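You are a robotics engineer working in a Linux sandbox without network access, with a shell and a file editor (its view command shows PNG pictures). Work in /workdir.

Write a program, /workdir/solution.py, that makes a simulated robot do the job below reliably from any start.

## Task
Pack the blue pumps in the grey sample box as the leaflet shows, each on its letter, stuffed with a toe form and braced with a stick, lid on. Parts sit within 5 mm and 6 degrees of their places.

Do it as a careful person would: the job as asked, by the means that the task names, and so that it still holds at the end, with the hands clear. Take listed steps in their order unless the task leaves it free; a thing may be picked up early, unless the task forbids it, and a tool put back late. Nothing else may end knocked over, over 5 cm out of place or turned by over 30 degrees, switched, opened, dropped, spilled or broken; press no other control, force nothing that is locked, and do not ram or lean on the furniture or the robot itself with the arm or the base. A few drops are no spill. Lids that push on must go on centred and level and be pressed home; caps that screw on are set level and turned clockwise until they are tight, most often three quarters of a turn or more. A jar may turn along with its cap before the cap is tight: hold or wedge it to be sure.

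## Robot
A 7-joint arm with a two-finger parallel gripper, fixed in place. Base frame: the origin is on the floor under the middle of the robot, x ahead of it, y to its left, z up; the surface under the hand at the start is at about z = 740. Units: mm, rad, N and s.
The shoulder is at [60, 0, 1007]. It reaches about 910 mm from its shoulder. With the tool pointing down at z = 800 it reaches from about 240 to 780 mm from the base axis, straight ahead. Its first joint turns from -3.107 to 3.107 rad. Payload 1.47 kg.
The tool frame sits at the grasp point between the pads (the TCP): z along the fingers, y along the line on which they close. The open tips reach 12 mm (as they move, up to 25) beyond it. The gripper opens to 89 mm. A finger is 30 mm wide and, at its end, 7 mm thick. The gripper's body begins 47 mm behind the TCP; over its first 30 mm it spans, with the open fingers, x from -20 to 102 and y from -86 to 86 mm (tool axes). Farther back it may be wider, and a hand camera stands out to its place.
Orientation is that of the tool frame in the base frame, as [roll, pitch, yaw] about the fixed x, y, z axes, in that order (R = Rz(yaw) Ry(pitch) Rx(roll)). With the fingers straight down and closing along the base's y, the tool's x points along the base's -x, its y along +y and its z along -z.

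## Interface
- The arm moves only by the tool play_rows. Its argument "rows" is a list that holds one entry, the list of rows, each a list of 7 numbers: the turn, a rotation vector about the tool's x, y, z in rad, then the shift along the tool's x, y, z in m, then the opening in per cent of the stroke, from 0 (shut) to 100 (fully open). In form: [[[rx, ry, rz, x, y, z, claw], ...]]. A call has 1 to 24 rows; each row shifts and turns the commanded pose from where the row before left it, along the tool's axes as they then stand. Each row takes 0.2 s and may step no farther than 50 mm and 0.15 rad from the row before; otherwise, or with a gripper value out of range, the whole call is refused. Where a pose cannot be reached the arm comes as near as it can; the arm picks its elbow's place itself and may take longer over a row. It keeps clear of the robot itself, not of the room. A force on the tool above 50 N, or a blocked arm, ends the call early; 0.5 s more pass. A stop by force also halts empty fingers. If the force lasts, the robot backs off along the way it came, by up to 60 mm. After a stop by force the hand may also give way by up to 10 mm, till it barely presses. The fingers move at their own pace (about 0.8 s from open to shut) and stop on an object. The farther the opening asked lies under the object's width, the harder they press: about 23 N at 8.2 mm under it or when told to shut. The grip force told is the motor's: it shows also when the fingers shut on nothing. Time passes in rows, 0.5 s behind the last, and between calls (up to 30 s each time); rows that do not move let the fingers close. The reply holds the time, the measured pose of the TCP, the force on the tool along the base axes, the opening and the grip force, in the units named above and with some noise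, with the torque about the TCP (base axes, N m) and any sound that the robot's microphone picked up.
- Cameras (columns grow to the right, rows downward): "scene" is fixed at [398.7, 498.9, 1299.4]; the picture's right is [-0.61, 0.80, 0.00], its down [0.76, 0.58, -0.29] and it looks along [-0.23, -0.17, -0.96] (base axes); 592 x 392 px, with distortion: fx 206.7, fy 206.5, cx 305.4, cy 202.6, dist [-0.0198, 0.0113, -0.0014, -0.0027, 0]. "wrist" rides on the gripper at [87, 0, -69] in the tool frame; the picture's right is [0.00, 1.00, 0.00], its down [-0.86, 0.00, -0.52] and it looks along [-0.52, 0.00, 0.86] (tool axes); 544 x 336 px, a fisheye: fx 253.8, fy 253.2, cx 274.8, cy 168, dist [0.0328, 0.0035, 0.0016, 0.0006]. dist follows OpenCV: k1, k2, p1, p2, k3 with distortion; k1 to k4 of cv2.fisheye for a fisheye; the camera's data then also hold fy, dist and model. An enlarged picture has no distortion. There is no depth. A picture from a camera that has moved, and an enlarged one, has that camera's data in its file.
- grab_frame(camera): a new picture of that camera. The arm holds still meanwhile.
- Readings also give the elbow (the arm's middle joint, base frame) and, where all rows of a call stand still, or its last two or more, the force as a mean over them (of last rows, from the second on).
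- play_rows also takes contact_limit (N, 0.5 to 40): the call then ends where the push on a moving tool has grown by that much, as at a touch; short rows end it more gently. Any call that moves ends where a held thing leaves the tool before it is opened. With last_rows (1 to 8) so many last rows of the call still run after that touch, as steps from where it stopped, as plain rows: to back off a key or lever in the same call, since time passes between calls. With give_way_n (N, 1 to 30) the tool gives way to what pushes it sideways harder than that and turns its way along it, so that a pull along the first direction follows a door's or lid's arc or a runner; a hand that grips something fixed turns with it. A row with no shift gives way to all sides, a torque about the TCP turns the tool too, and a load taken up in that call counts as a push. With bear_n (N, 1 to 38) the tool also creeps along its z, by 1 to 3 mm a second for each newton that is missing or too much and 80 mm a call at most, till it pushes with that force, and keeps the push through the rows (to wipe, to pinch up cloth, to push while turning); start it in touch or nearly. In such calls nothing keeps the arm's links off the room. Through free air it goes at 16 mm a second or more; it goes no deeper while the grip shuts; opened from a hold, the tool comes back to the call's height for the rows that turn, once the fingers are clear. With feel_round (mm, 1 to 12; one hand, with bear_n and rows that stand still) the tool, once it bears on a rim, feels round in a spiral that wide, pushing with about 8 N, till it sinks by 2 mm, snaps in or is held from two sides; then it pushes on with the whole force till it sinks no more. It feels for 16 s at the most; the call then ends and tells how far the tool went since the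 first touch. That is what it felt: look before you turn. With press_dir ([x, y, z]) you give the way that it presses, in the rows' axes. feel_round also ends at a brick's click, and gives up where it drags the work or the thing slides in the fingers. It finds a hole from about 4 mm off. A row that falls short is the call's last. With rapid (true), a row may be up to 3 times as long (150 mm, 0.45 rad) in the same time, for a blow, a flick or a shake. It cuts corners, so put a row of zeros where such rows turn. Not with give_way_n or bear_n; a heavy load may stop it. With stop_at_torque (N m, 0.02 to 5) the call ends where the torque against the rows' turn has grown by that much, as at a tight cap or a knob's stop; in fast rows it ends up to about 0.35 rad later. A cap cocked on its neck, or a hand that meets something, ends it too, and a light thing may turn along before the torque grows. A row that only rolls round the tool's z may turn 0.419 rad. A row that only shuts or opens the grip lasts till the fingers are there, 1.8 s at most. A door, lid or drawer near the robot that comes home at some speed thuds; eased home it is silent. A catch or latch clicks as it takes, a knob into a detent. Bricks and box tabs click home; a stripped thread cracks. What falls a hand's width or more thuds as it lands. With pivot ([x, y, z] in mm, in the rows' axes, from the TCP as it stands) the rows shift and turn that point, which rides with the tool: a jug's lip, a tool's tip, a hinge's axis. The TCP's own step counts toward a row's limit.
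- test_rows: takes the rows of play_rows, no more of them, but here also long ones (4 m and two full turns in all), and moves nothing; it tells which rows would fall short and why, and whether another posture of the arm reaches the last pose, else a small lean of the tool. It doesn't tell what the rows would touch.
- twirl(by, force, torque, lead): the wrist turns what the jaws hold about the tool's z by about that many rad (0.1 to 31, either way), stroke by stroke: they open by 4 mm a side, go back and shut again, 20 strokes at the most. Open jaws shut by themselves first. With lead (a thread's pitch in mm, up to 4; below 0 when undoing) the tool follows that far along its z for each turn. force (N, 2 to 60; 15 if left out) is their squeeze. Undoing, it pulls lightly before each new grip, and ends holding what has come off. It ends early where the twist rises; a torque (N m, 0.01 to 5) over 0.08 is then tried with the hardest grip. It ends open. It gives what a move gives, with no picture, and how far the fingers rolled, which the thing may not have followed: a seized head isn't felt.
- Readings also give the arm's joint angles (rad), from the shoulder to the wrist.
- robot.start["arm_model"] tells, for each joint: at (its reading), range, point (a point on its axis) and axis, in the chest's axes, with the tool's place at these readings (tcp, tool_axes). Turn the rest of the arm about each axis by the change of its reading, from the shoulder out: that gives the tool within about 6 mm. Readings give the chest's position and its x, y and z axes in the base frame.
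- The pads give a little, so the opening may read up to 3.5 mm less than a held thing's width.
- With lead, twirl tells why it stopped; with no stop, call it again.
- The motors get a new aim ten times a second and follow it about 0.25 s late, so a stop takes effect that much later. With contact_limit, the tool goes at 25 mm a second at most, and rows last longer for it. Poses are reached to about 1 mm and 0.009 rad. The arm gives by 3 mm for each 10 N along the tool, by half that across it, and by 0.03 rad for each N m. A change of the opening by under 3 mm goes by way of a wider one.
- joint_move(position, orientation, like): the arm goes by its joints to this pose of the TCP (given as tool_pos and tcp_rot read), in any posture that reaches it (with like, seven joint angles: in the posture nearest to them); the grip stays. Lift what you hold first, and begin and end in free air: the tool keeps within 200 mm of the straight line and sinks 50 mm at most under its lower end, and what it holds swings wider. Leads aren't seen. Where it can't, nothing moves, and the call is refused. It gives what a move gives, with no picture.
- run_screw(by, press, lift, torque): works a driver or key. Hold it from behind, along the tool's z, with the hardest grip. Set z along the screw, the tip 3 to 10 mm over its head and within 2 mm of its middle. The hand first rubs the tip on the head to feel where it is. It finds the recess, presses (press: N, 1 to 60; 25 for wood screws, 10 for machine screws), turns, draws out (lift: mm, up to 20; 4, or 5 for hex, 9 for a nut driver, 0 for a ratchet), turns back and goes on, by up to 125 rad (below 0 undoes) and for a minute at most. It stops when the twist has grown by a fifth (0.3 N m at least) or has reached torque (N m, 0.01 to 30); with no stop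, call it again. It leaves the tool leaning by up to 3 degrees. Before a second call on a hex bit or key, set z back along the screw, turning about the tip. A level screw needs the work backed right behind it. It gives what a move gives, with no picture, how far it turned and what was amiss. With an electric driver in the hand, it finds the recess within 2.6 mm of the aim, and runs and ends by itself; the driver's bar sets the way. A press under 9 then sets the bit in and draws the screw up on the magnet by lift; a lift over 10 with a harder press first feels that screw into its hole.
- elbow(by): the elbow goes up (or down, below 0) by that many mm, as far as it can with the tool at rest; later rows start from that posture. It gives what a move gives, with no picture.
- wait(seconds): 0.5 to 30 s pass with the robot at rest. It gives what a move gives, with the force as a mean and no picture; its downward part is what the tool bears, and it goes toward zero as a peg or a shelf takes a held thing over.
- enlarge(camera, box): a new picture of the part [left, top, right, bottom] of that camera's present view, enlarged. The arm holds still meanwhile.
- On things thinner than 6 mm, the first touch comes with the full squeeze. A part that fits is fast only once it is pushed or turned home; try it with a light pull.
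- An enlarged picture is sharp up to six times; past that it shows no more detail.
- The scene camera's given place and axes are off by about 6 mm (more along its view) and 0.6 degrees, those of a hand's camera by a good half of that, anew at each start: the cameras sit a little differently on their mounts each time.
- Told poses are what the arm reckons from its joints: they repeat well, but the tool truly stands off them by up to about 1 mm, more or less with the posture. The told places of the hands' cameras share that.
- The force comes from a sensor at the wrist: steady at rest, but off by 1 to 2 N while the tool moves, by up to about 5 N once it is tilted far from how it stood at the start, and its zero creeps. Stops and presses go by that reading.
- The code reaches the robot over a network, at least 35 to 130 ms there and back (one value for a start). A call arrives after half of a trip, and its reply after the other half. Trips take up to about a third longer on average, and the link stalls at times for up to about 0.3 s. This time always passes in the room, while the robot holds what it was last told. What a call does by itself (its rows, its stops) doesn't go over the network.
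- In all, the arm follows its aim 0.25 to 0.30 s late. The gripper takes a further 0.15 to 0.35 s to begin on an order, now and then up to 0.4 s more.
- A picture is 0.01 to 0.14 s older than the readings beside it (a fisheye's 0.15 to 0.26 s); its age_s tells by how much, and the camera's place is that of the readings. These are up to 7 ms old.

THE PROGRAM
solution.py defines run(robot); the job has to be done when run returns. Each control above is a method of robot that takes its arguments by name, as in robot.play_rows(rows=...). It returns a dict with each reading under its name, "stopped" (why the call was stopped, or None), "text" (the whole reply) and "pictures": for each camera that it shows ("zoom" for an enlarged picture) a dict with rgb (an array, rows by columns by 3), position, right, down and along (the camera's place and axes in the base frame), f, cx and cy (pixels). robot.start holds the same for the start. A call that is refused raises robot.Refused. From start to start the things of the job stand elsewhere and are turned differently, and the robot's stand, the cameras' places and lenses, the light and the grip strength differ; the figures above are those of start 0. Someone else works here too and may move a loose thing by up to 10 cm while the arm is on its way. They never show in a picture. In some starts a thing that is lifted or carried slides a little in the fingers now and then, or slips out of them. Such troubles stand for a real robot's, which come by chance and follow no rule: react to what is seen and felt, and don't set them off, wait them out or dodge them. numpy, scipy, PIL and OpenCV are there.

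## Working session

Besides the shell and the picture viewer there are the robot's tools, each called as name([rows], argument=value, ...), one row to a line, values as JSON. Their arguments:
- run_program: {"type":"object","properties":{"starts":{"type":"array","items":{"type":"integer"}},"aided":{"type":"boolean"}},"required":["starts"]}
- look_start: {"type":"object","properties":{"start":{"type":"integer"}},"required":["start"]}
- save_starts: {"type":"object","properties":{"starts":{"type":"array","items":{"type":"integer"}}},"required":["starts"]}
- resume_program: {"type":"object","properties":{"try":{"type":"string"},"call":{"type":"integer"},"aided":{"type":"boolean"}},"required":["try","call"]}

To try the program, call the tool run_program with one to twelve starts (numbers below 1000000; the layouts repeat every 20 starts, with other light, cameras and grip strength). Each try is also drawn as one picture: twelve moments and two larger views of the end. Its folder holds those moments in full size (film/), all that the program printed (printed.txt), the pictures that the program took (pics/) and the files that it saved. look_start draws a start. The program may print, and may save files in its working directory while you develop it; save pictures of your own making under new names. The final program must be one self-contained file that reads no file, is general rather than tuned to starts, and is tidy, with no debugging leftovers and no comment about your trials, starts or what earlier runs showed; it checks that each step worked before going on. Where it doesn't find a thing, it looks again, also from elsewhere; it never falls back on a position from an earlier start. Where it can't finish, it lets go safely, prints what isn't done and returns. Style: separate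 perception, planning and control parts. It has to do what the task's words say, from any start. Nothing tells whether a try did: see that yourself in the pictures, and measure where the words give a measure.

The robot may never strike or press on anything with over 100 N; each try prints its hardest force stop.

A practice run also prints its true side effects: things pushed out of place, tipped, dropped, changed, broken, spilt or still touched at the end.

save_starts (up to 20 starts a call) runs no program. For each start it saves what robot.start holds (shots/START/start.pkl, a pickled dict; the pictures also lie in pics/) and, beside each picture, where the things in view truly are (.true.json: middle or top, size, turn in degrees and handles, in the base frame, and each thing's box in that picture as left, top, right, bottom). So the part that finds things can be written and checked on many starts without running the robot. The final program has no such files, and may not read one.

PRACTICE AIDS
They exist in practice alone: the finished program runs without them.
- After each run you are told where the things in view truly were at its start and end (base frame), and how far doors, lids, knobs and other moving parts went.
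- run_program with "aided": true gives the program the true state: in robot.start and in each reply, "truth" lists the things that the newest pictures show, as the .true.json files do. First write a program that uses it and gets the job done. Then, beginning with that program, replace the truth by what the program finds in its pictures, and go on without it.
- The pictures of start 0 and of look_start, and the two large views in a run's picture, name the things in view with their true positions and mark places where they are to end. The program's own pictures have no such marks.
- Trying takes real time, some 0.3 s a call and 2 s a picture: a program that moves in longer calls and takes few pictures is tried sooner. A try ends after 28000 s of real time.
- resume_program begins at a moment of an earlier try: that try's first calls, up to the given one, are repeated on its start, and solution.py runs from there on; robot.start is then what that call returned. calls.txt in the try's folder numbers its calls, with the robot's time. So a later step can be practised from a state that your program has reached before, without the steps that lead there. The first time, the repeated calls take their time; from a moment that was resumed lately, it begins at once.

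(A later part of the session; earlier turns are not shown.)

```bash
cd /workdir; cat dev/src/70_job.py
```

```text
# ======================================================================================
# The job
# ======================================================================================

ATTEMPTS = 7
SURVEYS = [[(250, 310), (190, 0), (250, -310)], [(150, -380), (240, -170), (240, 170), (150, 380)]]


class Packer:
    """Carries out the leaflet's steps and checks each of them."""

    def __init__(self, robot):
        self.arm, self.kit = Arm(robot), Kit()
        self.eye, self.ways_back = Eye(self.kit), {}

    # Moving

    def body(self):
        body = hand(self.arm.opening)
        return body + self.kit.load.solids.at(self.kit.hold) if self.kit.load else body

    def go(self, poses, **manner):
        if not self.arm.follow(poses, **manner):
            raise Trouble(self.arm.stopped)

    def creep(self, poses):
        self.go(poses, step=6, contact_limit=6)

    def rise(self, *ignored):
        way, _ = way_out(room(self.kit.known(self.kit.load, *ignored)), self.body(), self.arm.pose)
        self.creep(way)

    def travel(self, goal):
        first, *way = route(self.kit.station, self.body(), self.arm.pose, goal)
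        self.creep([first])
        self.go(way, step=22 if self.kit.load else 48)
        self.arm.raise_elbow()
        self.creep([goal])

    # Looking

    def look(self):
        picture = self.arm.picture()
        if self.kit.load:
            self.kit.move(self.kit.load, self.arm.pose @ self.kit.hold)
        return self.eye.view(picture, self.arm.pose, self.arm.opening)

    def look_from(self, pose):
        self.travel(pose)
        return self.look()

    def scan(self, places):
        station = self.kit.station
        return [self.look_from(lookout(station, carry(station.pose, (x, y, 0)), 420)) for x, y in places]

    def find_table(self):
        start = to_polar(self.arm.pose)[0]
        for bearing in np.clip(start + np.array([0, -0.8, 0.8, -1.6, 1.6]), -2.0, 1.7):
            pose = overhead(carry(shift(*SHOULDER[:2]) @ turn(z=bearing), (440, 0, 0)), 440)
            self.arm.swing(pose, upright_posture(pose))
            view = self.look()
            if self.eye.find_table([view]):
                return view
        raise Trouble("the table is not to be seen")

    def survey(self):
        """Finds all the things, and how the camera sits on the hand."""
        kit, eye = self.kit, self.eye
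        views = [self.find_table(), *self.scan(SURVEYS[0])]
        for part in kit.parts[1:]:
            eye.locate(part, views)
            if part is kit.lid:
                eye.balance(views)
        for part in kit.parts:
            if part.pose is None:
                self.find(part)
        eye.tell_pumps_apart(views)
        eye.calibrate(views + self.views_of_box())

    def views_of_box(self):
        return [self.look_from(self.kit.box.pose @ downward(0, 0, 215, spin)) for spin in (0, np.pi)]

    def inspect_box(self):
        """Views of the box from two sides, after its pose was refitted to them."""
        box = self.kit.box
        before, views = box.pose, self.views_of_box()
        self.find(box, views[-1])
        if gap(before, box.pose)[0] > 25:
            views = self.views_of_box()
        self.eye.track(box, views)
        return views

    def find(self, part, view=None):
        """Looks for a part in the view at hand, then from above its last place, then everywhere."""
        if part.pose is not None:
            if view and self.eye.locate(part, [view], nearby=True):
                return
            above = raised(self.arm.pose, 130) if self.kit.load else lookout(self.kit.station, part.pose[:3, 3], 380)
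            if self.eye.locate(part, [self.look_from(above)], nearby=True):
                return
        for places in () if self.kit.load else SURVEYS:
            if self.eye.locate(part, self.scan(places)):
                return
        raise Trouble(f"the {part.name} is not to be seen")

    def confirm(self, part):
        """Checks from here that a part and its neighbours are still where the plan has them."""
        planned, here, view = part.pose, self.arm.pose, self.look()
        self.find(part, view)
        distance, angle = gap(planned, part.pose)
        if distance > 9 or angle > rad(9) or gap(here, self.arm.pose)[0] > 3:
            raise Trouble(f"the {part.name} is not where it was")
        loose = [other for other in self.kit.known(part, self.kit.station, self.kit.load) if not other.host]
        for other in self.eye.missed(view, loose):
            before = other.pose
            if self.eye.locate(other, [view], nearby=True) and gap(before, other.pose)[0] > 9:
                raise Trouble(f"the {other.name} is not where it was")
        return view

    # Handling

    def come_down(self, part, way, opening):
        """Follows a way down to a part, looking before and after; returns how far off the plan was."""
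        planned = part.pose
        self.arm.set_opening(opening)
        self.travel(way[0])
        self.confirm(part)
        self.creep([part.pose @ inverse(planned) @ pose for pose in way])
        view = self.look()
        if not any(self.eye.still_there(thing, view) for thing in [part, *self.kit.riders(part)]):
            raise Trouble(f"the {part.name} is not under the hand")
        return part.pose @ inverse(planned)

    def stroke(self, part, tool, slide):
        """Feels for a part's top with the finger tips, and slides them along while they bear on it."""
        self.creep([raised(tool, 12)])
        if self.arm.follow([raised(tool, -7)], step=2, contact_limit=3):
            raise Trouble(f"the {part.name} is not felt")
        self.arm.wipe(slide @ self.arm.pose, 4)

    def drag(self, task):
        """Slides a part, in a pinch or under the finger tips, to where it can be gripped."""
        arm, part = self.arm, task.part
        way, tool, opening, slide = plan_drag(self.kit, task)
        tool = self.come_down(part, way, opening) @ tool
        if opening == TOUCH_OPENING:
            self.stroke(part, tool, slide)
        else:
            self.creep([tool @ shift(z=-DRAG_STANDOFF), tool])
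            arm.set_opening(opening - PINCH_ROOM - 6)
            arm.follow([raised(tool, 3), raised(slide @ tool, 3), slide @ tool], step=6, contact_limit=10)
            arm.set_opening(opening)
            self.go([arm.pose @ shift(z=-DRAG_STANDOFF)], step=6)
        part.pose = slide @ part.pose
        self.rise()
        self.find(part)

    def turn_box(self, closing):
        """Takes the box by its wall and turns it a little toward the robot."""
        arm, box = self.arm, self.kit.box
        pinch, move = plan_box_turn(self.kit, closing)
        pinch = self.come_down(box, [raised(pinch, 45), raised(pinch, 30)], 18) @ pinch
        self.creep([pinch])
        arm.set_opening(0)
        if 1 < arm.opening < 4:
            self.go(straight(arm.pose, move @ arm.pose), step=4)
            self.kit.move(box, move @ box.pose)
        arm.set_opening(18)
        self.go([raised(arm.pose, 110)], step=12)
        self.find(box, self.look())

    def stage_lid(self, closing):
        """Slides the lid out over the table's edge, which also makes room behind it."""
        if plan_pick(self.kit, closing) is None:
            self.make_room(closing)

    def make_room(self, task):
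        if task.part is self.kit.lid and not helpful_slides(self.kit, task):
            self.turn_box(task)
        self.drag(task)

    def fetch(self, task):
        kit, arm, part = self.kit, self.arm, task.part
        drags = 0
        while (plan := plan_pick(kit, task)) is None:
            if (drags := drags + 1) > 3:
                raise Trouble(f"the {part.name} does not slide")
            self.make_room(task)
        grip, hold, way = plan
        if len(task.postures) and arm.pose[2, 2] < -0.3:
            self.find(part)
            for posture in task.postures:
                arm.swing(arm.pose_at(posture), posture)
        self.come_down(part, way, task.opening)
        tool = part.pose @ grip
        self.creep([tool @ shift(z=-task.standoff), tool])
        self.ways_back[part] = [*way, tool]
        self.close_on(task, hold)
        self.creep([raised(arm.pose, 16)])
        self.rise()

    def close_on(self, task, hold):
        self.arm.set_opening(0)
        self.kit.take(task.part, hold)
        task.hold = hold
        if not task.fills(self.arm.opening):
            raise Trouble(f"the fingers have not closed on the {task.part.name}")

    def sight_seat(self, task, view):
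        """Refits the load and what guides it."""
        if not self.eye.refit_load(view):
            raise Trouble(f"the {task.part.name} is not seen in the hand")
        for guide in task.guides:
            self.eye.track(guide, [view])
        if task.part is self.kit.lid and not self.eye.still_there(task.host, view, SHADED_BOX, 8):
            self.find(task.host)
            raise Trouble("the box is not where it was")

    def deliver(self, task):
        kit, arm = self.kit, self.arm
        self.travel(aloft(self.body(), task.tool_path(kit.hold)[0]))
        self.sight_seat(task, self.look() if task.part is kit.lid else self.confirm(kit.box))
        first = task.tool_path(kit.hold)[0]
        self.creep([aloft(self.body(), first), first])
        self.sight_seat(task, self.look())
        path = task.tool_path(kit.hold)
        arm.follow(path, step=2, contact_limit=task.push)
        if gap(arm.pose, path[-1])[0] > task.slack:
            self.go([pose for pose in path[:0:-1] if pose[2, 3] > arm.pose[2, 3]] + path[:1], step=4)
            task.misses += 1
            raise Trouble(f"the {task.part.name} does not go in")
        arm.set_opening(task.release)
        kit.put(task.host, task.host.pose @ task.seat)
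        self.go(task.lead_out(arm.pose), step=5)
        self.rise()

    def take_back(self, task):
        """Grips a part that sits badly and draws it out the way it went in."""
        tool = task.part.pose @ inverse(task.hold)
        way = [*task.lead_out(tool), tool]
        self.arm.set_opening(task.release + 3)
        self.travel(aloft(self.body(), way[0]))
        self.creep(way)
        self.close_on(task, task.hold)
        self.go(task.tool_path(task.hold)[-2::-1], step=4)

    def seated(self, task, views):
        return self.eye.track(task.part, views, SEATED) and task.in_place()

    def verify(self, task):
        """Makes sure that a part is in its place; if it is not, prepares for putting it there anew."""
        kit, part = self.kit, task.part
        if self.seated(task, [self.look()]):
            return
        self.arm.set_opening(task.release)
        views = [*self.inspect_box(), self.look_from(aloft(self.body(), task.tool_path(task.hold)[-1]))]
        if not self.eye.find_near(part, task.host.pose @ task.seat, views):
            self.seek_lost(part)
            raise Trouble(f"the {part.name} is not in the box")
        if not task.in_place():
            self.take_back(task)
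            raise Trouble(f"the {part.name} sits badly")

    def seek_lost(self, part):
        """Looks for a part that has fallen."""
        host, pose, part.fallen = part.host, part.pose, True
        part.host, part.pose = None, shift(*pose[:2, 3], TABLE) @ turn(z=heading(pose)) @ part.resting
        try:
            self.find(part)
        except Trouble:
            part.host, part.pose = host, pose
            raise

    def press_home(self):
        """Presses on the lid's middle if it is down on the box; tells whether it is."""
        arm, reach = self.arm, finger_reach(TOUCH_OPENING)
        tool = shift(*carry(self.kit.lid.pose, LID_HEIGHT * UP)) @ downward(0, 0, reach, heading(self.kit.station.pose))
        home = at_height(tool, TABLE + BOX_HEIGHT + CARD + reach)
        self.travel(raised(home, 60))
        felt = not arm.follow([raised(home, 35), raised(home, -5)], step=2, contact_limit=3)
        down = felt and arm.pose[2, 3] < home[2, 3] + 3
        if down:
            arm.wipe(arm.pose, 12)
        self.go([raised(home, 100)], step=15)
        return down

    def nudge_lid(self, across, stroke):
        start, end, from_top = plan_nudge(self.kit, across, stroke)
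        self.travel(raised(start, 60))
        if from_top:
            self.stroke(self.kit.lid, start, end @ inverse(start))
        else:
            self.creep([start])
            self.arm.follow([end], step=2, contact_limit=8)
            self.go([start], step=8)
        self.go([raised(start, 60)], step=12)

    def press_lid(self, task):
        """Nudges the lid off the box's rim if it rides there, and presses it home."""
        kit = self.kit
        self.arm.set_opening(TOUCH_OPENING)
        for nudge in (0, 7), (0, 7), (1, 5), (-1, 10), (0, 10), (1, 12):
            if not self.eye.find_lid_on_box(self.look_from(lookout(kit.station, kit.box.pose[:3, 3], 400))):
                self.seek_lost(kit.lid)
                raise Trouble("the lid is not on the box")
            if kit.lid.pose[2, 3] < TABLE + task.seat[2, 3] + 7 and self.press_home():
                return
            self.nudge_lid(*nudge)
        raise Trouble("the lid does not go down")

    def back_off(self, task):
        """Gets clear after a trouble, and looks for the load if it has left the fingers."""
        kit, arm = self.kit, self.arm
        lost = kit.load is not None and not task.fills(arm.opening)
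        if lost:
            arm.set_opening(max(task.release, arm.opening + 6))
            pose = arm.pose @ kit.hold
            over_seat = np.linalg.norm((pose - task.host.pose @ task.seat)[:2, 3]) < 60
            kit.put(task.host if over_seat else None, pose)
        self.rise(*[task.part] * lost)
        if lost and not task.part.host:
            self.seek_lost(task.part)

    def insist(self, step, task):
        for attempt in range(ATTEMPTS):
            try:
                if attempt:
                    self.back_off(task)
                return step(task)
            except Trouble as trouble:
                print(f"Once more: {trouble}.")
        raise Trouble(f"the {task.part.name} is not packed")

    def put_in(self, task):
        if not task.part.host:
            if not self.kit.load:
                self.fetch(task)
            self.deliver(task)
        if task.part is self.kit.lid:
            self.press_lid(task)
        else:
            self.verify(task)

    def review(self, tasks):
        """Checks once more, before the lid hides it, all that is in the box."""
        views = self.inspect_box()
        for task in tasks:
            if not self.seated(task, views):
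                self.insist(self.put_in, task)

    def pack(self):
        self.survey()
        *fillings, closing = packing_order(self.kit)
        for task in fillings:
            if task.part is self.kit.carton:
                self.insist(self.stage_lid, closing)
            self.insist(self.put_in, task)
        self.review(fillings)
        self.insist(self.put_in, closing)

    def give_up(self):
        """Sets down what the hand holds where it was taken from, and gets clear."""
        kit, arm = self.kit, self.arm
        if kit.load:
            way = self.ways_back[kit.load]
            self.travel(way[0])
            arm.follow(way, step=4, contact_limit=5)
            arm.set_opening(arm.opening + 14)
            kit.put(None, arm.pose @ kit.hold)
            self.go([way[-2]], step=5)
        self.rise()


def run(robot):
    packer = Packer(robot)
    try:
        packer.pack()
    except Trouble as trouble:
        kit = packer.kit
        left = [part.name for part in kit.parts[2:] if not part.host and part is not kit.rest]
        print(f"Not done: {trouble}. Still out of the box: {', '.join(left) or 'nothing'}.")
        with contextlib.suppress(Trouble):
            packer.give_up()
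```

```bash
cd /workdir; cat dev/src/50_planning.py
```

```text
# ======================================================================================
# Planning
# ======================================================================================

DOWN = turn(x=np.pi)
ARM_LENGTH, WRIST_BACK, WRIST_SIDE = 648.0, 247.0, 76.0
SPIN_LIMIT = rad(168)
SAFE_HEIGHT = TABLE + BOX_HEIGHT + 18
WIDE_BERTH = 25.0
TOUCH_OPENING = 4.0
RETREAT, DRAG_STANDOFF, PINCH_ROOM = 28.0, 36.0, 18.0
UNFIT = 100.0
DITHER = [(0, 0), (0, 0), (1.5, 1.5), (-1.5, -1.5), (1.5, -1.5), (-1.5, 1.5)]
# The stand's plate, the arm's foot, and the mast on the plate.
ROBOT_SOLIDS = [(-135, 165, -130, 215, 0, TABLE), (-15, 135, -75, 75, 0, 1100), (-127, -77, 143, 193, 0, 1600)]
MAST = np.array([-102.0, 168.0])


class Trouble(Exception):
    """A step did not go as planned."""


def downward(x=0.0, y=0.0, z=0.0, spin=0.0):
    """The tool pointing down, with its camera standing out toward the direction `spin`."""
    return shift(x, y, z) @ turn(z=spin) @ DOWN


def to_polar(tool):
    """A tool pose as bearing, radius, height, spin from that bearing, and lean after that spin."""
    offset = tool[:3, 3] - SHOULDER
    bearing = np.arctan2(offset[1], offset[0])
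    local = turn(z=-bearing) @ tool
    lean = unit(np.cross(-UP, local[:3, 2])) * (np.pi - tilt(local))
    spin = heading(turn(*-lean) @ local)
    return np.array([bearing, np.hypot(*offset[:2]), tool[2, 3], spin, *carry(turn(z=-spin), lean)[:2]])


def from_polar(polar):
    bearing, radius, height, spin, *lean = polar
    return (shift(*SHOULDER[:2]) @ turn(z=bearing) @ shift(radius, 0, height)
            @ turn(z=spin) @ turn(*lean) @ DOWN)


def overhead(point, height):
    """The tool pose in which the camera looks straight down on a point from this height."""
    bearing, radius, *_ = to_polar(downward(*point))
    return from_polar([bearing, radius - 39, TABLE + height - 104, 0, 0, -rad(31)])


def lookout(station, point, height):
    """A pose over the free part of the table from which the camera has a good view of a point."""
    x, y, _ = carry(inverse(station.pose), point)
    return overhead(carry(station.pose, (np.clip(x, 60, 250), np.clip(y, -380, 380), 0)), height)


def spare_reach(tool):
    """By how much the arm is longer than it has to be for this pose."""
    back = carry(inverse(tool), SHOULDER) + WRIST_BACK * UP
    return ARM_LENGTH - np.hypot(np.hypot(*back[:2]) - WRIST_SIDE, back[2])


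def strain(tool):
    """Zero for a pose that the arm takes with ease, and more the nearer it is to its limits."""
    _, radius, _, spin, *_ = to_polar(tool)
    past_mast = np.linalg.norm(carry(tool, -WRIST_BACK * UP)[:2] - MAST)
    return (max(0, 14 - spare_reach(tool)) + max(0, 190 - radius) + max(0, 185 - past_mast) / 3
            + max(0, np.degrees(abs(spin) - SPIN_LIMIT)))


def upright_posture(tool):
    """Joint angles, roughly, with the elbow up over the line from the shoulder to the wrist."""
    bearing, _, _, spin, *_ = to_polar(tool)
    return np.array([bearing, -0.2, 0, 2.0, 0, 1.3, -spin])


def levelling_postures(station):
    """Joint angles that lay the tool level at the table's left, the elbow passing ahead of the mast."""
    postures = rad(np.linspace((-40, 0, 90, 115, -20, 60, 10), (28, 48, 82, 128, -113, 133, 44), 3))
    postures[:, 0] += heading(station.pose)
    return postures


@functools.lru_cache(64)
def hand(opening):
    return Solids.within(hand_bounds(opening))


def room(parts):
    """The blocks that the hand and its load have to keep clear of."""
    return sum((part.solids.at(part.pose) for part in parts), Solids.within(ROBOT_SOLIDS))


def straight(start, goal, step=15.0):
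    """Poses along the straight way, the goal included."""
    distance, angle = gap(start, goal)
    count = max(1, int(np.ceil(max(distance / step, angle / 0.1))))
    return [blend(start, goal, (k + 1) / count) for k in range(count)]


def sweep(start, goal):
    """Poses along a way round the robot on which the wrist stays within its range."""
    a, b = to_polar(start), to_polar(goal)
    span = np.abs(b - a)
    count = max(1, int(np.ceil(max(gap(start, goal)[0] / 36, (span[0] + np.linalg.norm(span[3:])) / 0.14))))
    return [from_polar(a + (b - a) * (k + 1) / count) for k in range(count)]


def overhead_room(station):
    """What bounds travel: the furniture, and loose things wherever they may have been moved."""
    layer = Solids.within([-40, TABLE_DEPTH, -900, 900, 0, BOX_HEIGHT + 10 - WIDE_BERTH])
    return room([station]) + layer.at(station.pose)


def route(station, body, start, goal):
    """A sweep well clear of everything, whose ends have straight ways to the two poses."""
    fixed = overhead_room(station)

    def ends(pose):
        needed = min(WIDE_BERTH, fixed.clearance(body, [pose])) - 1
        for offset in itertools.product((0, -90, -180, -280), (0, 90, -90), (0, 60, 130)):
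            end = shift(*station.pose[:3, :3] @ offset) @ pose
            leg = straight(pose, end)
            if (max(map(strain, leg)) <= strain(pose) + 4 and fixed.clearance(body, [end]) >= WIDE_BERTH
                    and fixed.clearance(body, leg) >= needed):
                yield np.linalg.norm(offset), end

    pairs = sorted(itertools.product(ends(start), ends(goal)), key=lambda pair: pair[0][0] + pair[1][0])
    for (_, first), (_, last) in pairs:
        way = sweep(first, last)
        if min(map(spare_reach, way)) > 3 and fixed.clearance(body, way) >= WIDE_BERTH - 1:
            return [first, *way]
    raise Trouble("there is no clear way")


def aloft(body, pose):
    """The pose, raised until the hand and its load are at the travelling height."""
    return raised(pose, max(0, SAFE_HEIGHT - body.at(pose).lowest()))


def way_out(obstacles, body, first):
    """Poses that lead from close work up to the travelling height, and how clear they stay."""
    enough = min(8, obstacles.clearance(body, [first]) - 1)
    options = []
    for distance, bearing in [(0, 0), *itertools.product((35, 70, 110), np.arange(8) * np.pi / 4)]:
        aside = shift(distance * np.cos(bearing), distance * np.sin(bearing)) @ first
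        way = [first, aside, aloft(body, aside)]
        margin = obstacles.clearance(body, straight(first, aside) + straight(aside, way[2]))
        margin = min(margin, 12 - strain(aside), 12 - strain(way[2]))
        if margin >= enough:
            return way, margin
        options.append((margin - distance / 30, len(options), way, margin))
    return max(options)[2:]


def awkwardness(obstacles, body, poses):
    """Zero for roomy poses within easy reach, and UNFIT or more for those that cannot be taken."""
    clearance, effort = obstacles.clearance(body, poses), max(map(strain, poses))
    return max(0, 12 - clearance) + effort + UNFIT * (clearance < 3 or effort > 8)


def about(point, rotation):
    """The pose that turns about an axis through this point."""
    return shift(*point) @ rotation @ shift(*np.negative(point))


class Task:
    """How a part is gripped, and how it gets to its seat in the part that takes it, its host.

    `grips` are (cost, tool pose in the part's frame).  `lead_in` lists the part's poses in the
    host's frame, from the one at which it is last looked at to the one at which it is let go.
    `openings` are those before the grip, in it and after it.  The lead-in ends at a push of `push`,
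    and may end `slack` short.  A part that cannot be gripped where it lies is dragged by one of its
    `handholds` (x, y, height of the tips, direction, width) or, failing that, by one of its `tops`.
    """

    def __init__(self, part, host, seat, grips, openings, lead_in):
        self.part, self.host, self.seat, self.grips = part, host, seat, grips
        self.opening, self.width, self.release = openings
        self.lead_in = lead_in
        self.turns = [(0, symmetry) for symmetry in part.symmetries]
        self.standoff, self.postures, self.guides = 32, [], [host]
        self.push, self.slack, self.graze, self.tolerance, self.misses = 3, 5, 0, 4.2, 0
        self.handholds, self.tops, self.hold = [], [], None

    def fills(self, opening):
        """Whether shut fingers that stand this far apart can have the part between them."""
        return max(0.5 * self.width, self.width - 4) < opening < self.width + 2.5

    def aim(self):
        return self.host.pose

    def tool_path(self, hold):
        """The tool's poses along the lead-in, a little to another side after each miss."""
        aim = self.aim() @ shift(*DITHER[self.misses % len(DITHER)])
        return [aim @ pose @ inverse(hold) for pose in self.lead_in]

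    def lead_out(self, tool):
        """The tool's poses after it has let go."""
        return [tool @ shift(z=-RETREAT)]

    def in_place(self):
        """Whether the part is on its seat, with a margin for the error of seeing it."""
        seat = self.host.pose @ self.seat
        off = inverse(seat) @ self.part.nearest(self.part.pose, seat)
        angle = np.arccos(min(off[0, 0], 1)) if self.part.name == "stick" else gap(np.eye(4), off)[1]
        return np.linalg.norm(off[:3, 3]) < self.tolerance and angle < rad(5.2)


def divider_task(kit):
    """The divider passes the box's rim over the pockets, and only then moves back into the bay."""
    grips = [(cost, symmetry @ downward(x, 0, z)) for symmetry in kit.divider.symmetries
             for cost, x, z in ((0, 50, 72), (3, 50, 82), (5, 85, 82))]
    seat = shift(BAY_MIDDLE, 0, CARD)
    lead_in = [shift(x, 0, z) @ seat for x, z in ((9, 74), (-1, 68), (0, 45), (0, -0.5))]
    task = Task(kit.divider, kit.box, seat, grips, (17, 2.6, 14), lead_in)
    task.slack = 8
    task.handholds = [(x, 0, 57, 0, 2.6) for x in (-100, -50, 0, 50, 100)]
    return task


def pump_task(kit, pump, side):
    """A pump is pinched by that wall of its heel cup which will face the divider."""
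    seat = shift(BAY_MIDDLE, side * SHOE_LANE, CARD) @ turn(z=np.pi * (side < 0))
    grips = [(cost, downward(-68, -26.3, 69.4, rad(spin))) for cost, spin in ((0, 6), (8, 186))]
    task = Task(pump, kit.box, seat, grips, (24, 5.7, 9), [seat @ shift(0, 1, z) for z in (14, -0.5)])
    task.handholds = [(-72, 26.5, 45, 0, 6), (-72, -26.5, 45, 0, 6), (-92, 0, 42, 0, 59), (50, -5 * side, 4, 0, 68)]
    return task


def form_task(form, pump, side):
    """A form is held by its fork and slid down the insole, rolled so that the hand clears the box."""
    y, angle = -4.3 * side, rad(5 if side > 0 else 8)
    roll = about((10, 0, 0), turn(z=-0.4 * angle)) @ about((0, 0, 12), turn(x=angle))
    grips = [(cost + lean / 3, about((-12.5, 0, 23), turn(y=rad(lean))) @ downward(-28, 0, 47.9, spin))
             for cost, spin in ((0, np.pi), (8, 0)) for lean in (0, 10, 20)]
    lead_in = [shift(x, y, z) @ about((-11, 0, 0), turn(y=rad(dive))) @ roll
               for x, z, dive in ((12, 27, 6), (28, 20, 7), (43, 13.5, 4), (55, 9.3, 0))]
    task = Task(form, pump, shift(53, y, 5.5), grips, (29, 18, 23), lead_in)
    task.handholds, task.tops = [(0.7, 0, 3.5, 90, 61.5), (-24, 0, 14, 0, 18)], [(-1, 0, 24)]
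    task.push, task.slack = 5, 6.5
    return task


class Bracing(Task):
    """A stick comes down ahead of its seat, to pass the heel cup's rim, and drops into the fork."""

    def __init__(self, stick, form, pump, side):
        seat = shift(39.5, -4.3 * side, 26) @ turn(y=rad(9)) @ shift(-75)
        lead_in = [shift(x, 0, z) @ seat @ turn(x=rad(10)) for x, z in ((6, 17), (0, 10), (0, 0))]
        grips = [(0, downward(24, 0, 19.7)), (1, downward(20, 0, 19.7)), (6, downward(22, 0, 22.2))]
        super().__init__(stick, pump, seat, grips, (20, 7, 13), lead_in)
        self.turns = [(abs(roll) / 10, flip @ turn(x=rad(roll)))
                      for flip in stick.symmetries for roll in range(-30, 31, 6)]
        self.guides, self.slack, self.graze = [pump, form], 8, 2.5
        self.handholds = [(x, 0, -2.6, 0, 7) for x in (-60, 0, 60)]

    def aim(self):
        """The pump's frame, turned about the stick's rear end so that the stick points at the fork."""
        pump, form = self.guides
        rear, fork = carry(self.seat, (-75, 0, 0)), carry(inverse(pump.pose) @ form.pose, (-20, 0, 25))
        return pump.pose @ about(rear, turn(z=np.clip((fork - rear)[1] / 140, -0.05, 0.05)))


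def pocket_task(kit, part, side, tips, drop):
    """A thing for a pocket is held by its ends, with the finger tips `tips` mm over its foot."""
    length, width, height = part.shape.high - part.shape.low
    seat = shift(POCKET_X, side * POCKET_Y, POCKET_FLOOR) @ turn(z=np.pi / 2)
    grips = [(abs(lean) / 3, shift(z=tips + 15.5 * abs(np.sin(rad(lean)))) @ turn(x=rad(lean))
              @ downward(0, 0, finger_reach(length), spin))
             for spin in (np.pi / 2, -np.pi / 2) for lean in (0, 10, -10, 20, -20) if abs(lean) <= 2 * tips]
    task = Task(part, kit.box, seat, grips, (length + 14, length, length + 6), [raised(seat, 18), raised(seat, drop)])
    task.handholds = [(0, 0, 4, 90, length), *((x, 0, 4, 0, width) for x in (-14, 0, 14))]
    task.tops, task.tolerance = [(x, 0, height) for x in (-14, 0, 14)], 5
    return task


class Closing(Task):
    """The lid is held by one end and hooked over the box's far end, one corner after the other."""

    def __init__(self, kit):
        def tilted(ahead, above, roll=0, swerve=0):
            end = LID_LENGTH / 2 - CARD
            return (shift(ahead - end, 0, BOX_HEIGHT + above) @ turn(z=swerve / LID_LENGTH)
                    @ turn(y=rad(9)) @ turn(x=rad(roll)) @ shift(end))

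        pinch = shift(z=-finger_reach(LID_HEIGHT))
        grips = [(abs(skew) / 3, shift(14 - LID_LENGTH / 2, 0, LID_HEIGHT / 2) @ turn(z=rad(skew))
                  @ turn(y=np.pi / 2) @ turn(z=np.pi / 2) @ pinch) for skew in range(-12, 17, 4)]
        lead_in = [tilted(8, 68, 5, -8), tilted(8, 46.5, 5, -8), tilted(8, 46.5, 5, 3.5), tilted(8, 38, 0, 2),
                   tilted(6, 27), tilted(1.5, 27)]
        seat = shift(z=BOX_HEIGHT + CARD - LID_HEIGHT)
        super().__init__(kit.lid, kit.box, seat, grips, (50, LID_HEIGHT, 50), lead_in)
        self.standoff, self.postures, self.guides = 45, levelling_postures(kit.station), []
        self.tops = [(x, y, LID_HEIGHT) for x, y in ((0, 0), (70, 0), (-70, 0), (0, 50), (0, -50))]

    def lead_out(self, tool):
        """The lower finger slopes down before it is drawn out, or the lid's wall catches on its tip."""
        wall = carry(self.host.pose, (-LID_LENGTH / 2, 0, BOX_HEIGHT + 18))
        sloped = about(wall, turn(*self.host.pose[:3, 1] * rad(20))) @ tool
        return [sloped, sloped @ shift(z=-RETREAT)]


def packing_order(kit):
    """The leaflet's steps. The left pump and the carton go on the box's +y side."""
    sides = (1, -1)
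    return [divider_task(kit),
            *(pump_task(kit, pump, side) for pump, side in zip(kit.pumps, sides)),
            *map(form_task, kit.forms, kit.pumps, sides),
            *map(Bracing, kit.sticks, kit.forms, kit.pumps, sides),
            pocket_task(kit, kit.carton, 1, 13, -0.5), pocket_task(kit, kit.sachet, -1, 8.5, 3.5),
            Closing(kit)]


def seating_cost(kit, task, hold):
    """How awkward it is to bring a part to its seat when it sits in the hand like this."""
    path, body = task.tool_path(hold), hand(task.release)
    path += task.lead_out(path[-1])
    snug = room([kit.box]).clearance(body, path)
    return awkwardness(room([kit.station]), body, path) + max(0, -snug) + UNFIT * (snug < -4)


def rank_grips(kit, task, pose):
    """(cost, tool pose in the part's frame, resulting hold) for a part in this pose, best first."""
    around, body = room(kit.known(task.part)), hand(task.opening)
    options = []
    for (cost, grip), (extra, turned) in itertools.product(task.grips, task.turns):
        tool = pose @ turned @ grip
        cost += extra + awkwardness(around, body, [raised(tool, task.graze), tool @ shift(z=-task.standoff)])
        if cost < UNFIT:
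            options.append((cost + seating_cost(kit, task, inverse(grip)), turned @ grip, inverse(grip)))
    return sorted((option for option in options if option[0] < UNFIT), key=lambda option: option[0])


def plan_pick(kit, task):
    """The grip, the hold and the way down to it, for a part as it lies; None if there is none."""
    around = room(kit.known(task.part))
    for _, grip, hold in rank_grips(kit, task, task.part.pose)[:6]:
        way, margin = way_out(around, hand(task.opening), task.part.pose @ grip @ shift(z=-task.standoff))
        if margin > 2:
            return grip, hold, way[::-1]
    return None


def helpful_slides(kit, task):
    """Shifts across the table after which a part can be gripped, best first."""
    part = task.part
    around, loose = room(kit.known(part)), room(kit.known(part, kit.station))

    def room_along(poses):
        return min(7, loose.clearance(part.solids, poses), around.clearance(part.solids, [raised(p, 8) for p in poses]))

    options, needed = [], room_along([part.pose]) - 1
    for bearing in np.arange(24) * np.pi / 12:
        for distance in range(20, 200, 12):
            slide = shift(*kit.station.pose[:3, :3] @ (distance * np.cos(bearing), distance * np.sin(bearing), 0))
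            x, y, _ = carry(inverse(kit.station.pose) @ slide @ part.pose, part.shape.corners).T
            if (x.mean() < max(45, 0.35 * np.ptp(x)) or np.abs(y).max() > TABLE_SIDE + 4
                    or room_along([slide @ part.pose]) < needed):
                break
            options += [(cost + distance / 25, slide) for cost, *_ in rank_grips(kit, task, slide @ part.pose)[:1]]
    return sorted(options, key=lambda option: option[0])


def plan_box_turn(kit, closing):
    """A pinch on the box's near wall, and the least move of the box that brings the lid's seat in reach."""
    box, hold = kit.box, inverse(closing.grips[1][1])
    around, outline = room(kit.known(box)), kit.lid.solids.at(closing.seat) + box.solids.at(raised(np.eye(4), 8))
    for angle, pull in itertools.product((5, 10, 15, 20), (0, 15, 30)):
        move = shift(*kit.station.pose[:3, 0] * -pull) @ about(box.pose[:3, 3], turn(z=rad(angle)))
        if (strain(move @ closing.tool_path(hold)[-1]) == 0
                and around.clearance(outline, [move @ box.pose]) > 6):
            pinches = [box.pose @ downward(0, 1 - BOX_WIDTH / 2, BOX_HEIGHT + 10, spin) for spin in (0, np.pi)]
            return min(pinches, key=strain), move
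    raise Trouble("the box stands out of reach for the lid")


def plan_nudge(kit, across, stroke):
    """Where the fingers begin and end a push on a lid that rides on the box's rim, and whether from on top.

    The push goes toward the edge that rides, or, with `across` at 1 or -1, along that edge.
    It is made on the lid's side if there is room for that.
    """
    lid, half = kit.lid.pose, np.array([LID_LENGTH, LID_WIDTH]) / 2
    need = 2 * half * lid[2, :2] + carry(inverse(lid), kit.box.pose[:3, 3] + BOX_HEIGHT * UP)[:2]
    rides_twice = lid[2, 3] > TABLE + BOX_HEIGHT - 7 and abs(need[0]) > 2
    uphill = np.sign(need) * np.eye(2)[0 if rides_twice else np.abs(need).argmax()]
    way = across * np.array([-uphill[1], uphill[0]]) if across else uphill
    toward, reach = turn(z=heading(lid) + np.arctan2(way[1], way[0])), finger_reach(TOUCH_OPENING)
    side = shift(*carry(lid, (*half * (0.6 * abs(across) * uphill - way), LID_HEIGHT - 12))) @ toward
    options = [[side @ downward(x - 15.5, 0, reach, spin) for x in (-12, stroke)] for spin in (0, np.pi)]
    costs = [awkwardness(room([kit.station]), hand(TOUCH_OPENING), poses) for poses in options]
    if min(costs) < 8:
        return *options[np.argmin(costs)], False
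    top = shift(*carry(lid, (*0.75 * half * uphill, LID_HEIGHT))) @ downward(0, 0, reach, heading(kit.station.pose))
    return top, shift(*toward[:3, 0] * (stroke + 3)) @ top, True


def leaning(x, y, z, spin, lean, cant, width):
    """The tool with its lowest point at height z, leaning along its fingers' faces and canted across them."""
    tool = (shift(x, y) @ turn(z=rad(spin)) @ turn(y=rad(lean)) @ turn(x=rad(cant))
            @ downward(-10 * np.sign(lean), 0, finger_reach(width)))
    return raised(tool, z - hand(width).at(tool).lowest())


def grasps(task):
    """(cost, tool pose in the part's frame, opening) for ways to pinch a part or to bear on it."""
    for x, y, z, spin, width in task.handholds:
        tip, inner = finger_reach(width), max(0, width / 2 - 4)
        pads = [Solids.within([-11, 11, side * inner, side * inner, tip - 30, tip - 4.5]) for side in (1, -1)]
        for flip, skew, lean, cant in itertools.product((0, 180), range(-20, 21, 10), range(-60, 61, 15), range(-21, 22, 7)):
            tool = leaning(x, y, z + abs(cant) / 7, spin + flip + skew, lean, cant, width)
            if all(task.part.solids.clearance(pad, [tool]) < 0 for pad in pads):
                yield (lean / 20) ** 2 + abs(skew) / 4 + abs(cant) / 3, tool, width + PINCH_ROOM
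    for top, spin, lean, cant in itertools.product(task.tops, range(0, 360, 30), range(-60, 61, 20), (0, 20, -20)):
        cost = 30 + np.hypot(*top[:2]) / 5 + (abs(lean) + abs(cant)) / 3
        yield cost, leaning(*top, spin, lean, cant, TOUCH_OPENING), TOUCH_OPENING


def plan_drag(kit, task):
    """For a part that cannot be gripped where it lies: the way down, the grasp, its opening, the slide."""
    part, around, options = task.part, room(kit.known(task.part)), []
    for cost, grasp, opening in grasps(task):
        tool, body = part.pose @ grasp, hand(opening)
        if strain(tool) < 8 and part.solids.clearance(body, [raised(grasp, 3)]) > 2:
            cost += abs(to_polar(tool)[3])
            cost += awkwardness(around, body, [raised(tool, task.graze), tool @ shift(z=-DRAG_STANDOFF)])
            options += [(cost, tool, opening)] * int(cost < UNFIT)
    slides, loose, plans = helpful_slides(kit, task), room(kit.known(part, kit.station)), []
    for cost, tool, opening in sorted(options, key=lambda option: option[0])[:12]:
        way, margin = way_out(around, hand(opening), tool @ shift(z=-DRAG_STANDOFF))
        for extra, slide in slides[:12] if margin > 2 else ():
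            path = [raised(pose, task.graze) for pose in straight(tool, slide @ tool)]
            extra += sum(awkwardness(things, hand(opening), path) for things in (around, loose))
            plans += [(cost + extra, way[::-1], tool, opening, slide)] * int(extra < UNFIT)
    if not plans:
        raise Trouble(f"the {part.name} cannot be gripped where it lies")
    return min(plans, key=lambda plan: plan[0])[1:]
```

```bash
cd /workdir; cat dev/src/60_control.py dev/src/40_eye.py
```

```text
# ======================================================================================
# Control
# ======================================================================================


class Arm:
    """Moves the tool through poses and keeps the latest readings."""

    def __init__(self, robot):
        self.robot = robot
        self.claw = 100.0
        self._note(robot.start)

    def _note(self, reply):
        self.pose = shift(*reply["tool_pos"])
        self.pose[:3, :3] = Rotation.from_euler("xyz", reply["tcp_rot"]).as_matrix()
        self.force = np.array(reply["ft_force"], float)
        self.opening = float(np.clip(reply["gripper_width"], 0, FULL_OPENING))
        self.joints = np.array(reply["joint angles"], float)
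        self.stopped = reply["stopped"]
        self.reply = reply

    def _rows(self, poses, step):
        rows, here = [], self.pose
        for pose in poses:
            distance, angle = gap(here, pose)
            count = int(np.ceil(max(distance / step, angle / min(0.145, step / 100)) - 0.02))
            for there in [blend(here, pose, (k + 1) / count) for k in range(count)]:
                between = inverse(here) @ there
                rows.append([*rotation_vector(between), *between[:3, 3] / 1000, self.claw])
                here = there
        return rows

    def _play(self, rows, **options):
        self._note(self.robot.play_rows(rows=[np.array(rows, float).tolist()], **options))

    def follow(self, poses, step=48.0, **options):
        """Goes through the poses in rows of at most `step` mm; tells whether nothing stopped it."""
        rows = self._rows(poses, step)
        for part in np.array_split(rows + [[0] * 6 + [self.claw]], len(rows) // 24 + 1) if rows else ():
            self._play(part, **options)
            if self.stopped:
                return False
        distance, angle = gap(self.pose, poses[-1])
        if distance > 7 or angle > 0.06:
            raise Trouble("the arm falls short")
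        return True

    def wipe(self, goal, force):
        """Builds up a downward push on what the tool touches, keeps it on the way to the goal, and draws back."""
        rows = [[0] * 6 + [self.claw]] * 6 + self._rows([goal], max(6, gap(self.pose, goal)[0] / 17))
        self._play(rows, bear_n=force, press_dir=(-self.pose[2, :3]).tolist())
        self._play(self._rows([self.pose @ shift(z=-35)], 7))

    def set_opening(self, opening):
        claw = float(np.clip(100 * opening / FULL_OPENING, 0, 100))
        if claw != self.claw:
            self.claw = claw
            self._play([[0] * 6 + [claw]] * 2)

    def picture(self):
        return self.robot.grab_frame(camera="wrist")["pictures"]["wrist"]

    def raise_elbow(self):
        """Brings the elbow back up if it has drifted to one side."""
        if abs(self.joints[2]) > 0.6:
            self._note(self.robot.elbow(by=300))

    def pose_at(self, joints):
        """Where the tool is, roughly, at these joint angles."""
        model = self.robot.start["arm_model"]
        pose, tool = shift(z=SHOULDER[2]), shift(*model["tcp"])
        tool[:3, :3] = Rotation.from_matrix(np.transpose(model["tool_axes"])).as_matrix()
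        for angle, at, point, axis in zip(joints, model["at"], model["point"], model["axis"]):
            pose = pose @ about(point, turn(*unit(axis) * (angle - at)))
        return pose @ tool

    def swing(self, goal, posture):
        """Goes to a pose by the joints, into the posture nearest to this one."""
        angles = Rotation.from_matrix(goal[:3, :3]).as_euler("xyz")
        try:
            self._note(self.robot.joint_move(position=goal[:3, 3].tolist(), orientation=angles.tolist(),
                                             like=posture.tolist()))
        except self.robot.Refused as refusal:
            raise Trouble(f"the arm cannot swing there ({refusal})") from None


# ======================================================================================
# Perception: where the things are
# ======================================================================================

CONVINCING = 0.33
SEATED = (3, 3, 1, 0.02, 0.02, 0.05)


def lying(shape, spread):
    """The spread of a guess that may slide and turn on what it lies on."""
    return spread, spread, 0, 0, 0, min(0.15, 1.3 * spread / shape.radius)


class Eye:
    """Keeps the poses of the kit's things up to date from wrist-camera pictures."""

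    def __init__(self, kit):
        self.kit, self.mount, self.tone = kit, None, 1.0

    def view(self, picture, tool, opening):
        """A picture made ready for use. The first one has to show the open fingers."""
        if self.mount is None:
            first = View(picture, np.zeros(6), tool, opening, 150 / np.median(picture["rgb"]))
            self.mount = seat_camera([first])
            self.tone = white_balance([first], [(FINGERTIPS, tool)], "hand")
        return View(picture, self.mount, tool, opening, self.tone)

    def scene(self, *but):
        return [(part.shape, part.pose) for part in self.kit.known(*but)]

    def find_table(self, views):
        station = self.kit.station
        spots = Chart(views, shift(*SHOULDER[:2], TABLE), (1600, 1600), 14).search(*table_swatch(), 3, table_worth=1)
        best = max((fit(views, Guess(station.shape, spot, lying(station.shape, 15)), []) for spot in spots),
                   key=lambda guess: guess.merit)
        if best.merit > CONVINCING:
            station.pose = best.pose
        return best.merit > CONVINCING

    def balance(self, views):
        self.tone = white_balance(views, self.scene(), "table")
        for view in views:
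            view.retone(self.tone)

    def calibrate(self, views):
        """Refits the camera's seat together with all that the views show with open fingers."""
        parts = self.kit.known()
        guesses = [Guess(part.shape, part.pose, lying(part.shape, 5)) for part in parts]
        fingers = Guess(FINGERTIPS, np.eye(4), np.zeros(6), rides=True)
        self.mount = settle(views, [*guesses, fingers], [], (4, 2.5, 1.5, 1, 1), self.mount)
        for part, guess in zip(parts, guesses):
            part.pose = guess.pose

    def _cargo(self, part):
        return [(rider.shape, inverse(part.pose) @ rider.pose) for rider in self.kit.riders(part)]

    def _likely_places(self, part, views, nearby):
        """Poses that are worth a fit, and others for the case that none of those convinces."""
        kit = self.kit
        cell = np.clip(part.shape.radius / 22, 3, 7)
        pattern = swatch([(part.shape, part.resting), *self._cargo(part)], cell)

        def best_on(middle, size, count):
            chart = Chart(views, middle, size, cell, self.scene(part))
            return [spot @ part.resting for spot in chart.search(*pattern, count, part.twofold)]

        if nearby:
            places = best_on(shift(*part.pose[:2, 3], TABLE), np.full(2, 240 + 2 * part.shape.radius), 12)
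        else:
            places = best_on(kit.station.pose @ shift(TABLE_DEPTH / 2), (TABLE_DEPTH + 20, 2 * TABLE_SIDE + 20), 12)
        likely, others = places[:4], places[4:]
        if part in kit.sticks and kit.rest.pose is not None:
            likely += [kit.rest.pose @ notch for notch in NOTCHES]
        if part.fallen and part is not kit.lid:
            likely += best_on(raised(kit.lid.pose, LID_HEIGHT), (LID_LENGTH, LID_WIDTH), 2)
            likely += best_on(kit.box.pose @ shift(POCKET_X, 0, POCKET_TOP), (50, BOX_WIDTH), 2)
        return likely, others

    def _best_fit(self, part, views, starts, best):
        """The best (merit, pose), of the one given and of fits from these poses with what is packed into the part."""
        others, cargo, twin = self.scene(part), self._cargo(part), part.twin and part.twin.pose
        for start in starts:
            guess = fit(views, Guess(part.shape, start, lying(part.shape, 6)),
                        others + [(shape, start @ pose) for shape, pose in cargo])
            merit = guess.merit + 0.04 * (start is part.pose)
            if merit > best[0] and (twin is None or gap(guess.pose, twin)[0] > 20):
                best = merit, guess.pose
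        return best

    def locate(self, part, views, nearby=False):
        """Searches the table, or the part's surroundings, for it; tells whether it was found."""
        likely, others = self._likely_places(part, views, nearby)
        merit, pose = self._best_fit(part, views, [part.pose] * (part.pose is not None) + likely, (0, likely[0]))
        if merit < CONVINCING + 0.17:
            lengthwise = [pose @ shift(share * part.shape.radius) for share in (-0.2, 0.2)]
            merit, pose = self._best_fit(part, views, others + lengthwise, (merit, pose))
        if merit <= CONVINCING:
            return False
        if part in self.kit.sticks and abs(pose[2, 3] - TABLE - NOTCHES[0][2, 3]) > 2:
            pose = between_ends(views, pose, self.scene(part))
        if part.pose is not None:
            pose = part.nearest(pose, part.pose)
            pose = blend(part.pose, pose, 0.6) if gap(pose, part.pose)[0] < 3 else pose
        self.kit.move(part, pose)
        return True

    def tell_pumps_apart(self, views):
        """Swaps the places of the two pumps if their outlines fit better that way."""
        left, right = self.kit.pumps
        others = self.scene(left, right)
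        (left_here, left_there), (right_there, right_here) = (
            [fit(views, Guess(pump.shape, place.pose, lying(pump.shape, 6)), others) for place in (left, right)]
            for pump in (left, right))
        if left_there.merit + right_there.merit > left_here.merit + right_here.merit:
            left.pose, right.pose = left_there.pose, right_there.pose

    def track(self, part, views, spread=None):
        """Refits a part near where it was; tells whether it is there."""
        spread = lying(part.shape, 1.5) if spread is None else spread
        guess = fit(views, Guess(part.shape, part.pose, spread), self.scene(part) + [
            (rider.shape, rider.pose) for rider in self.kit.riders(part)])
        if guess.merit > CONVINCING:
            self.kit.move(part, guess.pose)
        return guess.merit > CONVINCING

    def find_near(self, part, seat, views):
        """Searches all round a seat for the part that should be on it; tells whether it is there."""
        others = self.scene(part) + [(rider.shape, rider.pose) for rider in self.kit.riders(part)]
        close, wide = (max((fit(views, Guess(part.shape, start, spread), others) for start in (seat, part.pose)),
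                           key=lambda guess: guess.merit) for spread in (SEATED, (7, 7, 5, 0.08, 0.08, 0.1)))
        best = wide if wide.merit > close.merit + 0.06 else close
        if best.merit > CONVINCING:
            self.kit.move(part, best.pose)
        return best.merit > CONVINCING

    def still_there(self, part, view, shape=None, within=4.5):
        """Whether a view, which need not be good for measuring, shows a part where it was."""
        guess = fit([view], Guess(shape or part.shape, part.pose, lying(part.shape, 3)), self.scene(part))
        distance, angle = gap(guess.pose, part.pose)
        return guess.merit > CONVINCING and distance < within and angle < rad(5)

    def find_lid_on_box(self, view):
        """Finds the lid down on the box or riding on its rim; tells whether it is there at all."""
        box, lid = self.kit.box, self.kit.lid
        sink = LID_HEIGHT - CARD
        seats = [shift(z=BOX_HEIGHT - sink * share) @ turn(x=x * sink / BOX_WIDTH, y=y * sink / BOX_LENGTH)
                 for x, y in itertools.product((0, 1, -1), repeat=2) for share in [1 - (abs(x) + abs(y)) / 2]]
        seats.append(shift(z=BOX_HEIGHT))
        chart = Chart([view], shift(*box.pose[:2, 3], TABLE), (620, 620), 7)
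        spot = lid.nearest(chart.search(*swatch([(lid.shape, seats[0])], 7), 1, True)[0], box.pose)
        best = max((fit([view], Guess(lid.shape, place @ seat, (7, 7, 3, 0.03, 0.02, 0.04)), [])
                    for place in (box.pose, spot) for seat in seats), key=lambda guess: guess.merit)
        found = best.merit > CONVINCING and best.pose[2, 3] > TABLE + BOX_HEIGHT - sink - 12
        if found:
            if np.linalg.norm((best.pose - box.pose)[:2, 3]) > 25:
                self.kit.move(box, shift(*best.pose[:2, 3], TABLE) @ turn(z=heading(best.pose)))
            lid.pose = best.pose
        return found

    def missed(self, view, parts):
        """Those of the parts that the view should show well, and does not."""
        gone = []
        for part in parts:
            guess = Guess(part.shape, part.pose, lying(part.shape, 2))
            settle([view], [guess], [item for item in self.scene() if item[1] is not part.pose], (2.5,))
            if guess.seen > 45 and guess.support < 0.25:
                gone.append(part)
        return gone

    def refit_load(self, view):
        """Finds how the load sits in the fingers now; tells whether it is seen there."""
        kit, others = self.kit, self.scene(self.kit.load)
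        shape = kit.load.shape
        firm, slid = (Guess(shape, kit.firm_hold, kit.load.legible * spread, shift(z=12), rides=True) for spread in
                      ((min(0.7, shape.radius / 180), 0.6, 3, 0.03, 0.04, 0.03), (5, 1, 7, 0.06, 0.25, 0.06)))
        settle([view], [firm], others, (2.5, 1.4, 0.9))
        best = slid if fit([view], slid, others).merit > firm.merit + 0.12 else firm
        if best.merit > CONVINCING:
            kit.hold = best.pose
            if best is slid:
                kit.firm_hold = kit.hold
            kit.move(kit.load, view.tool @ kit.hold)
        return best.merit > CONVINCING
```

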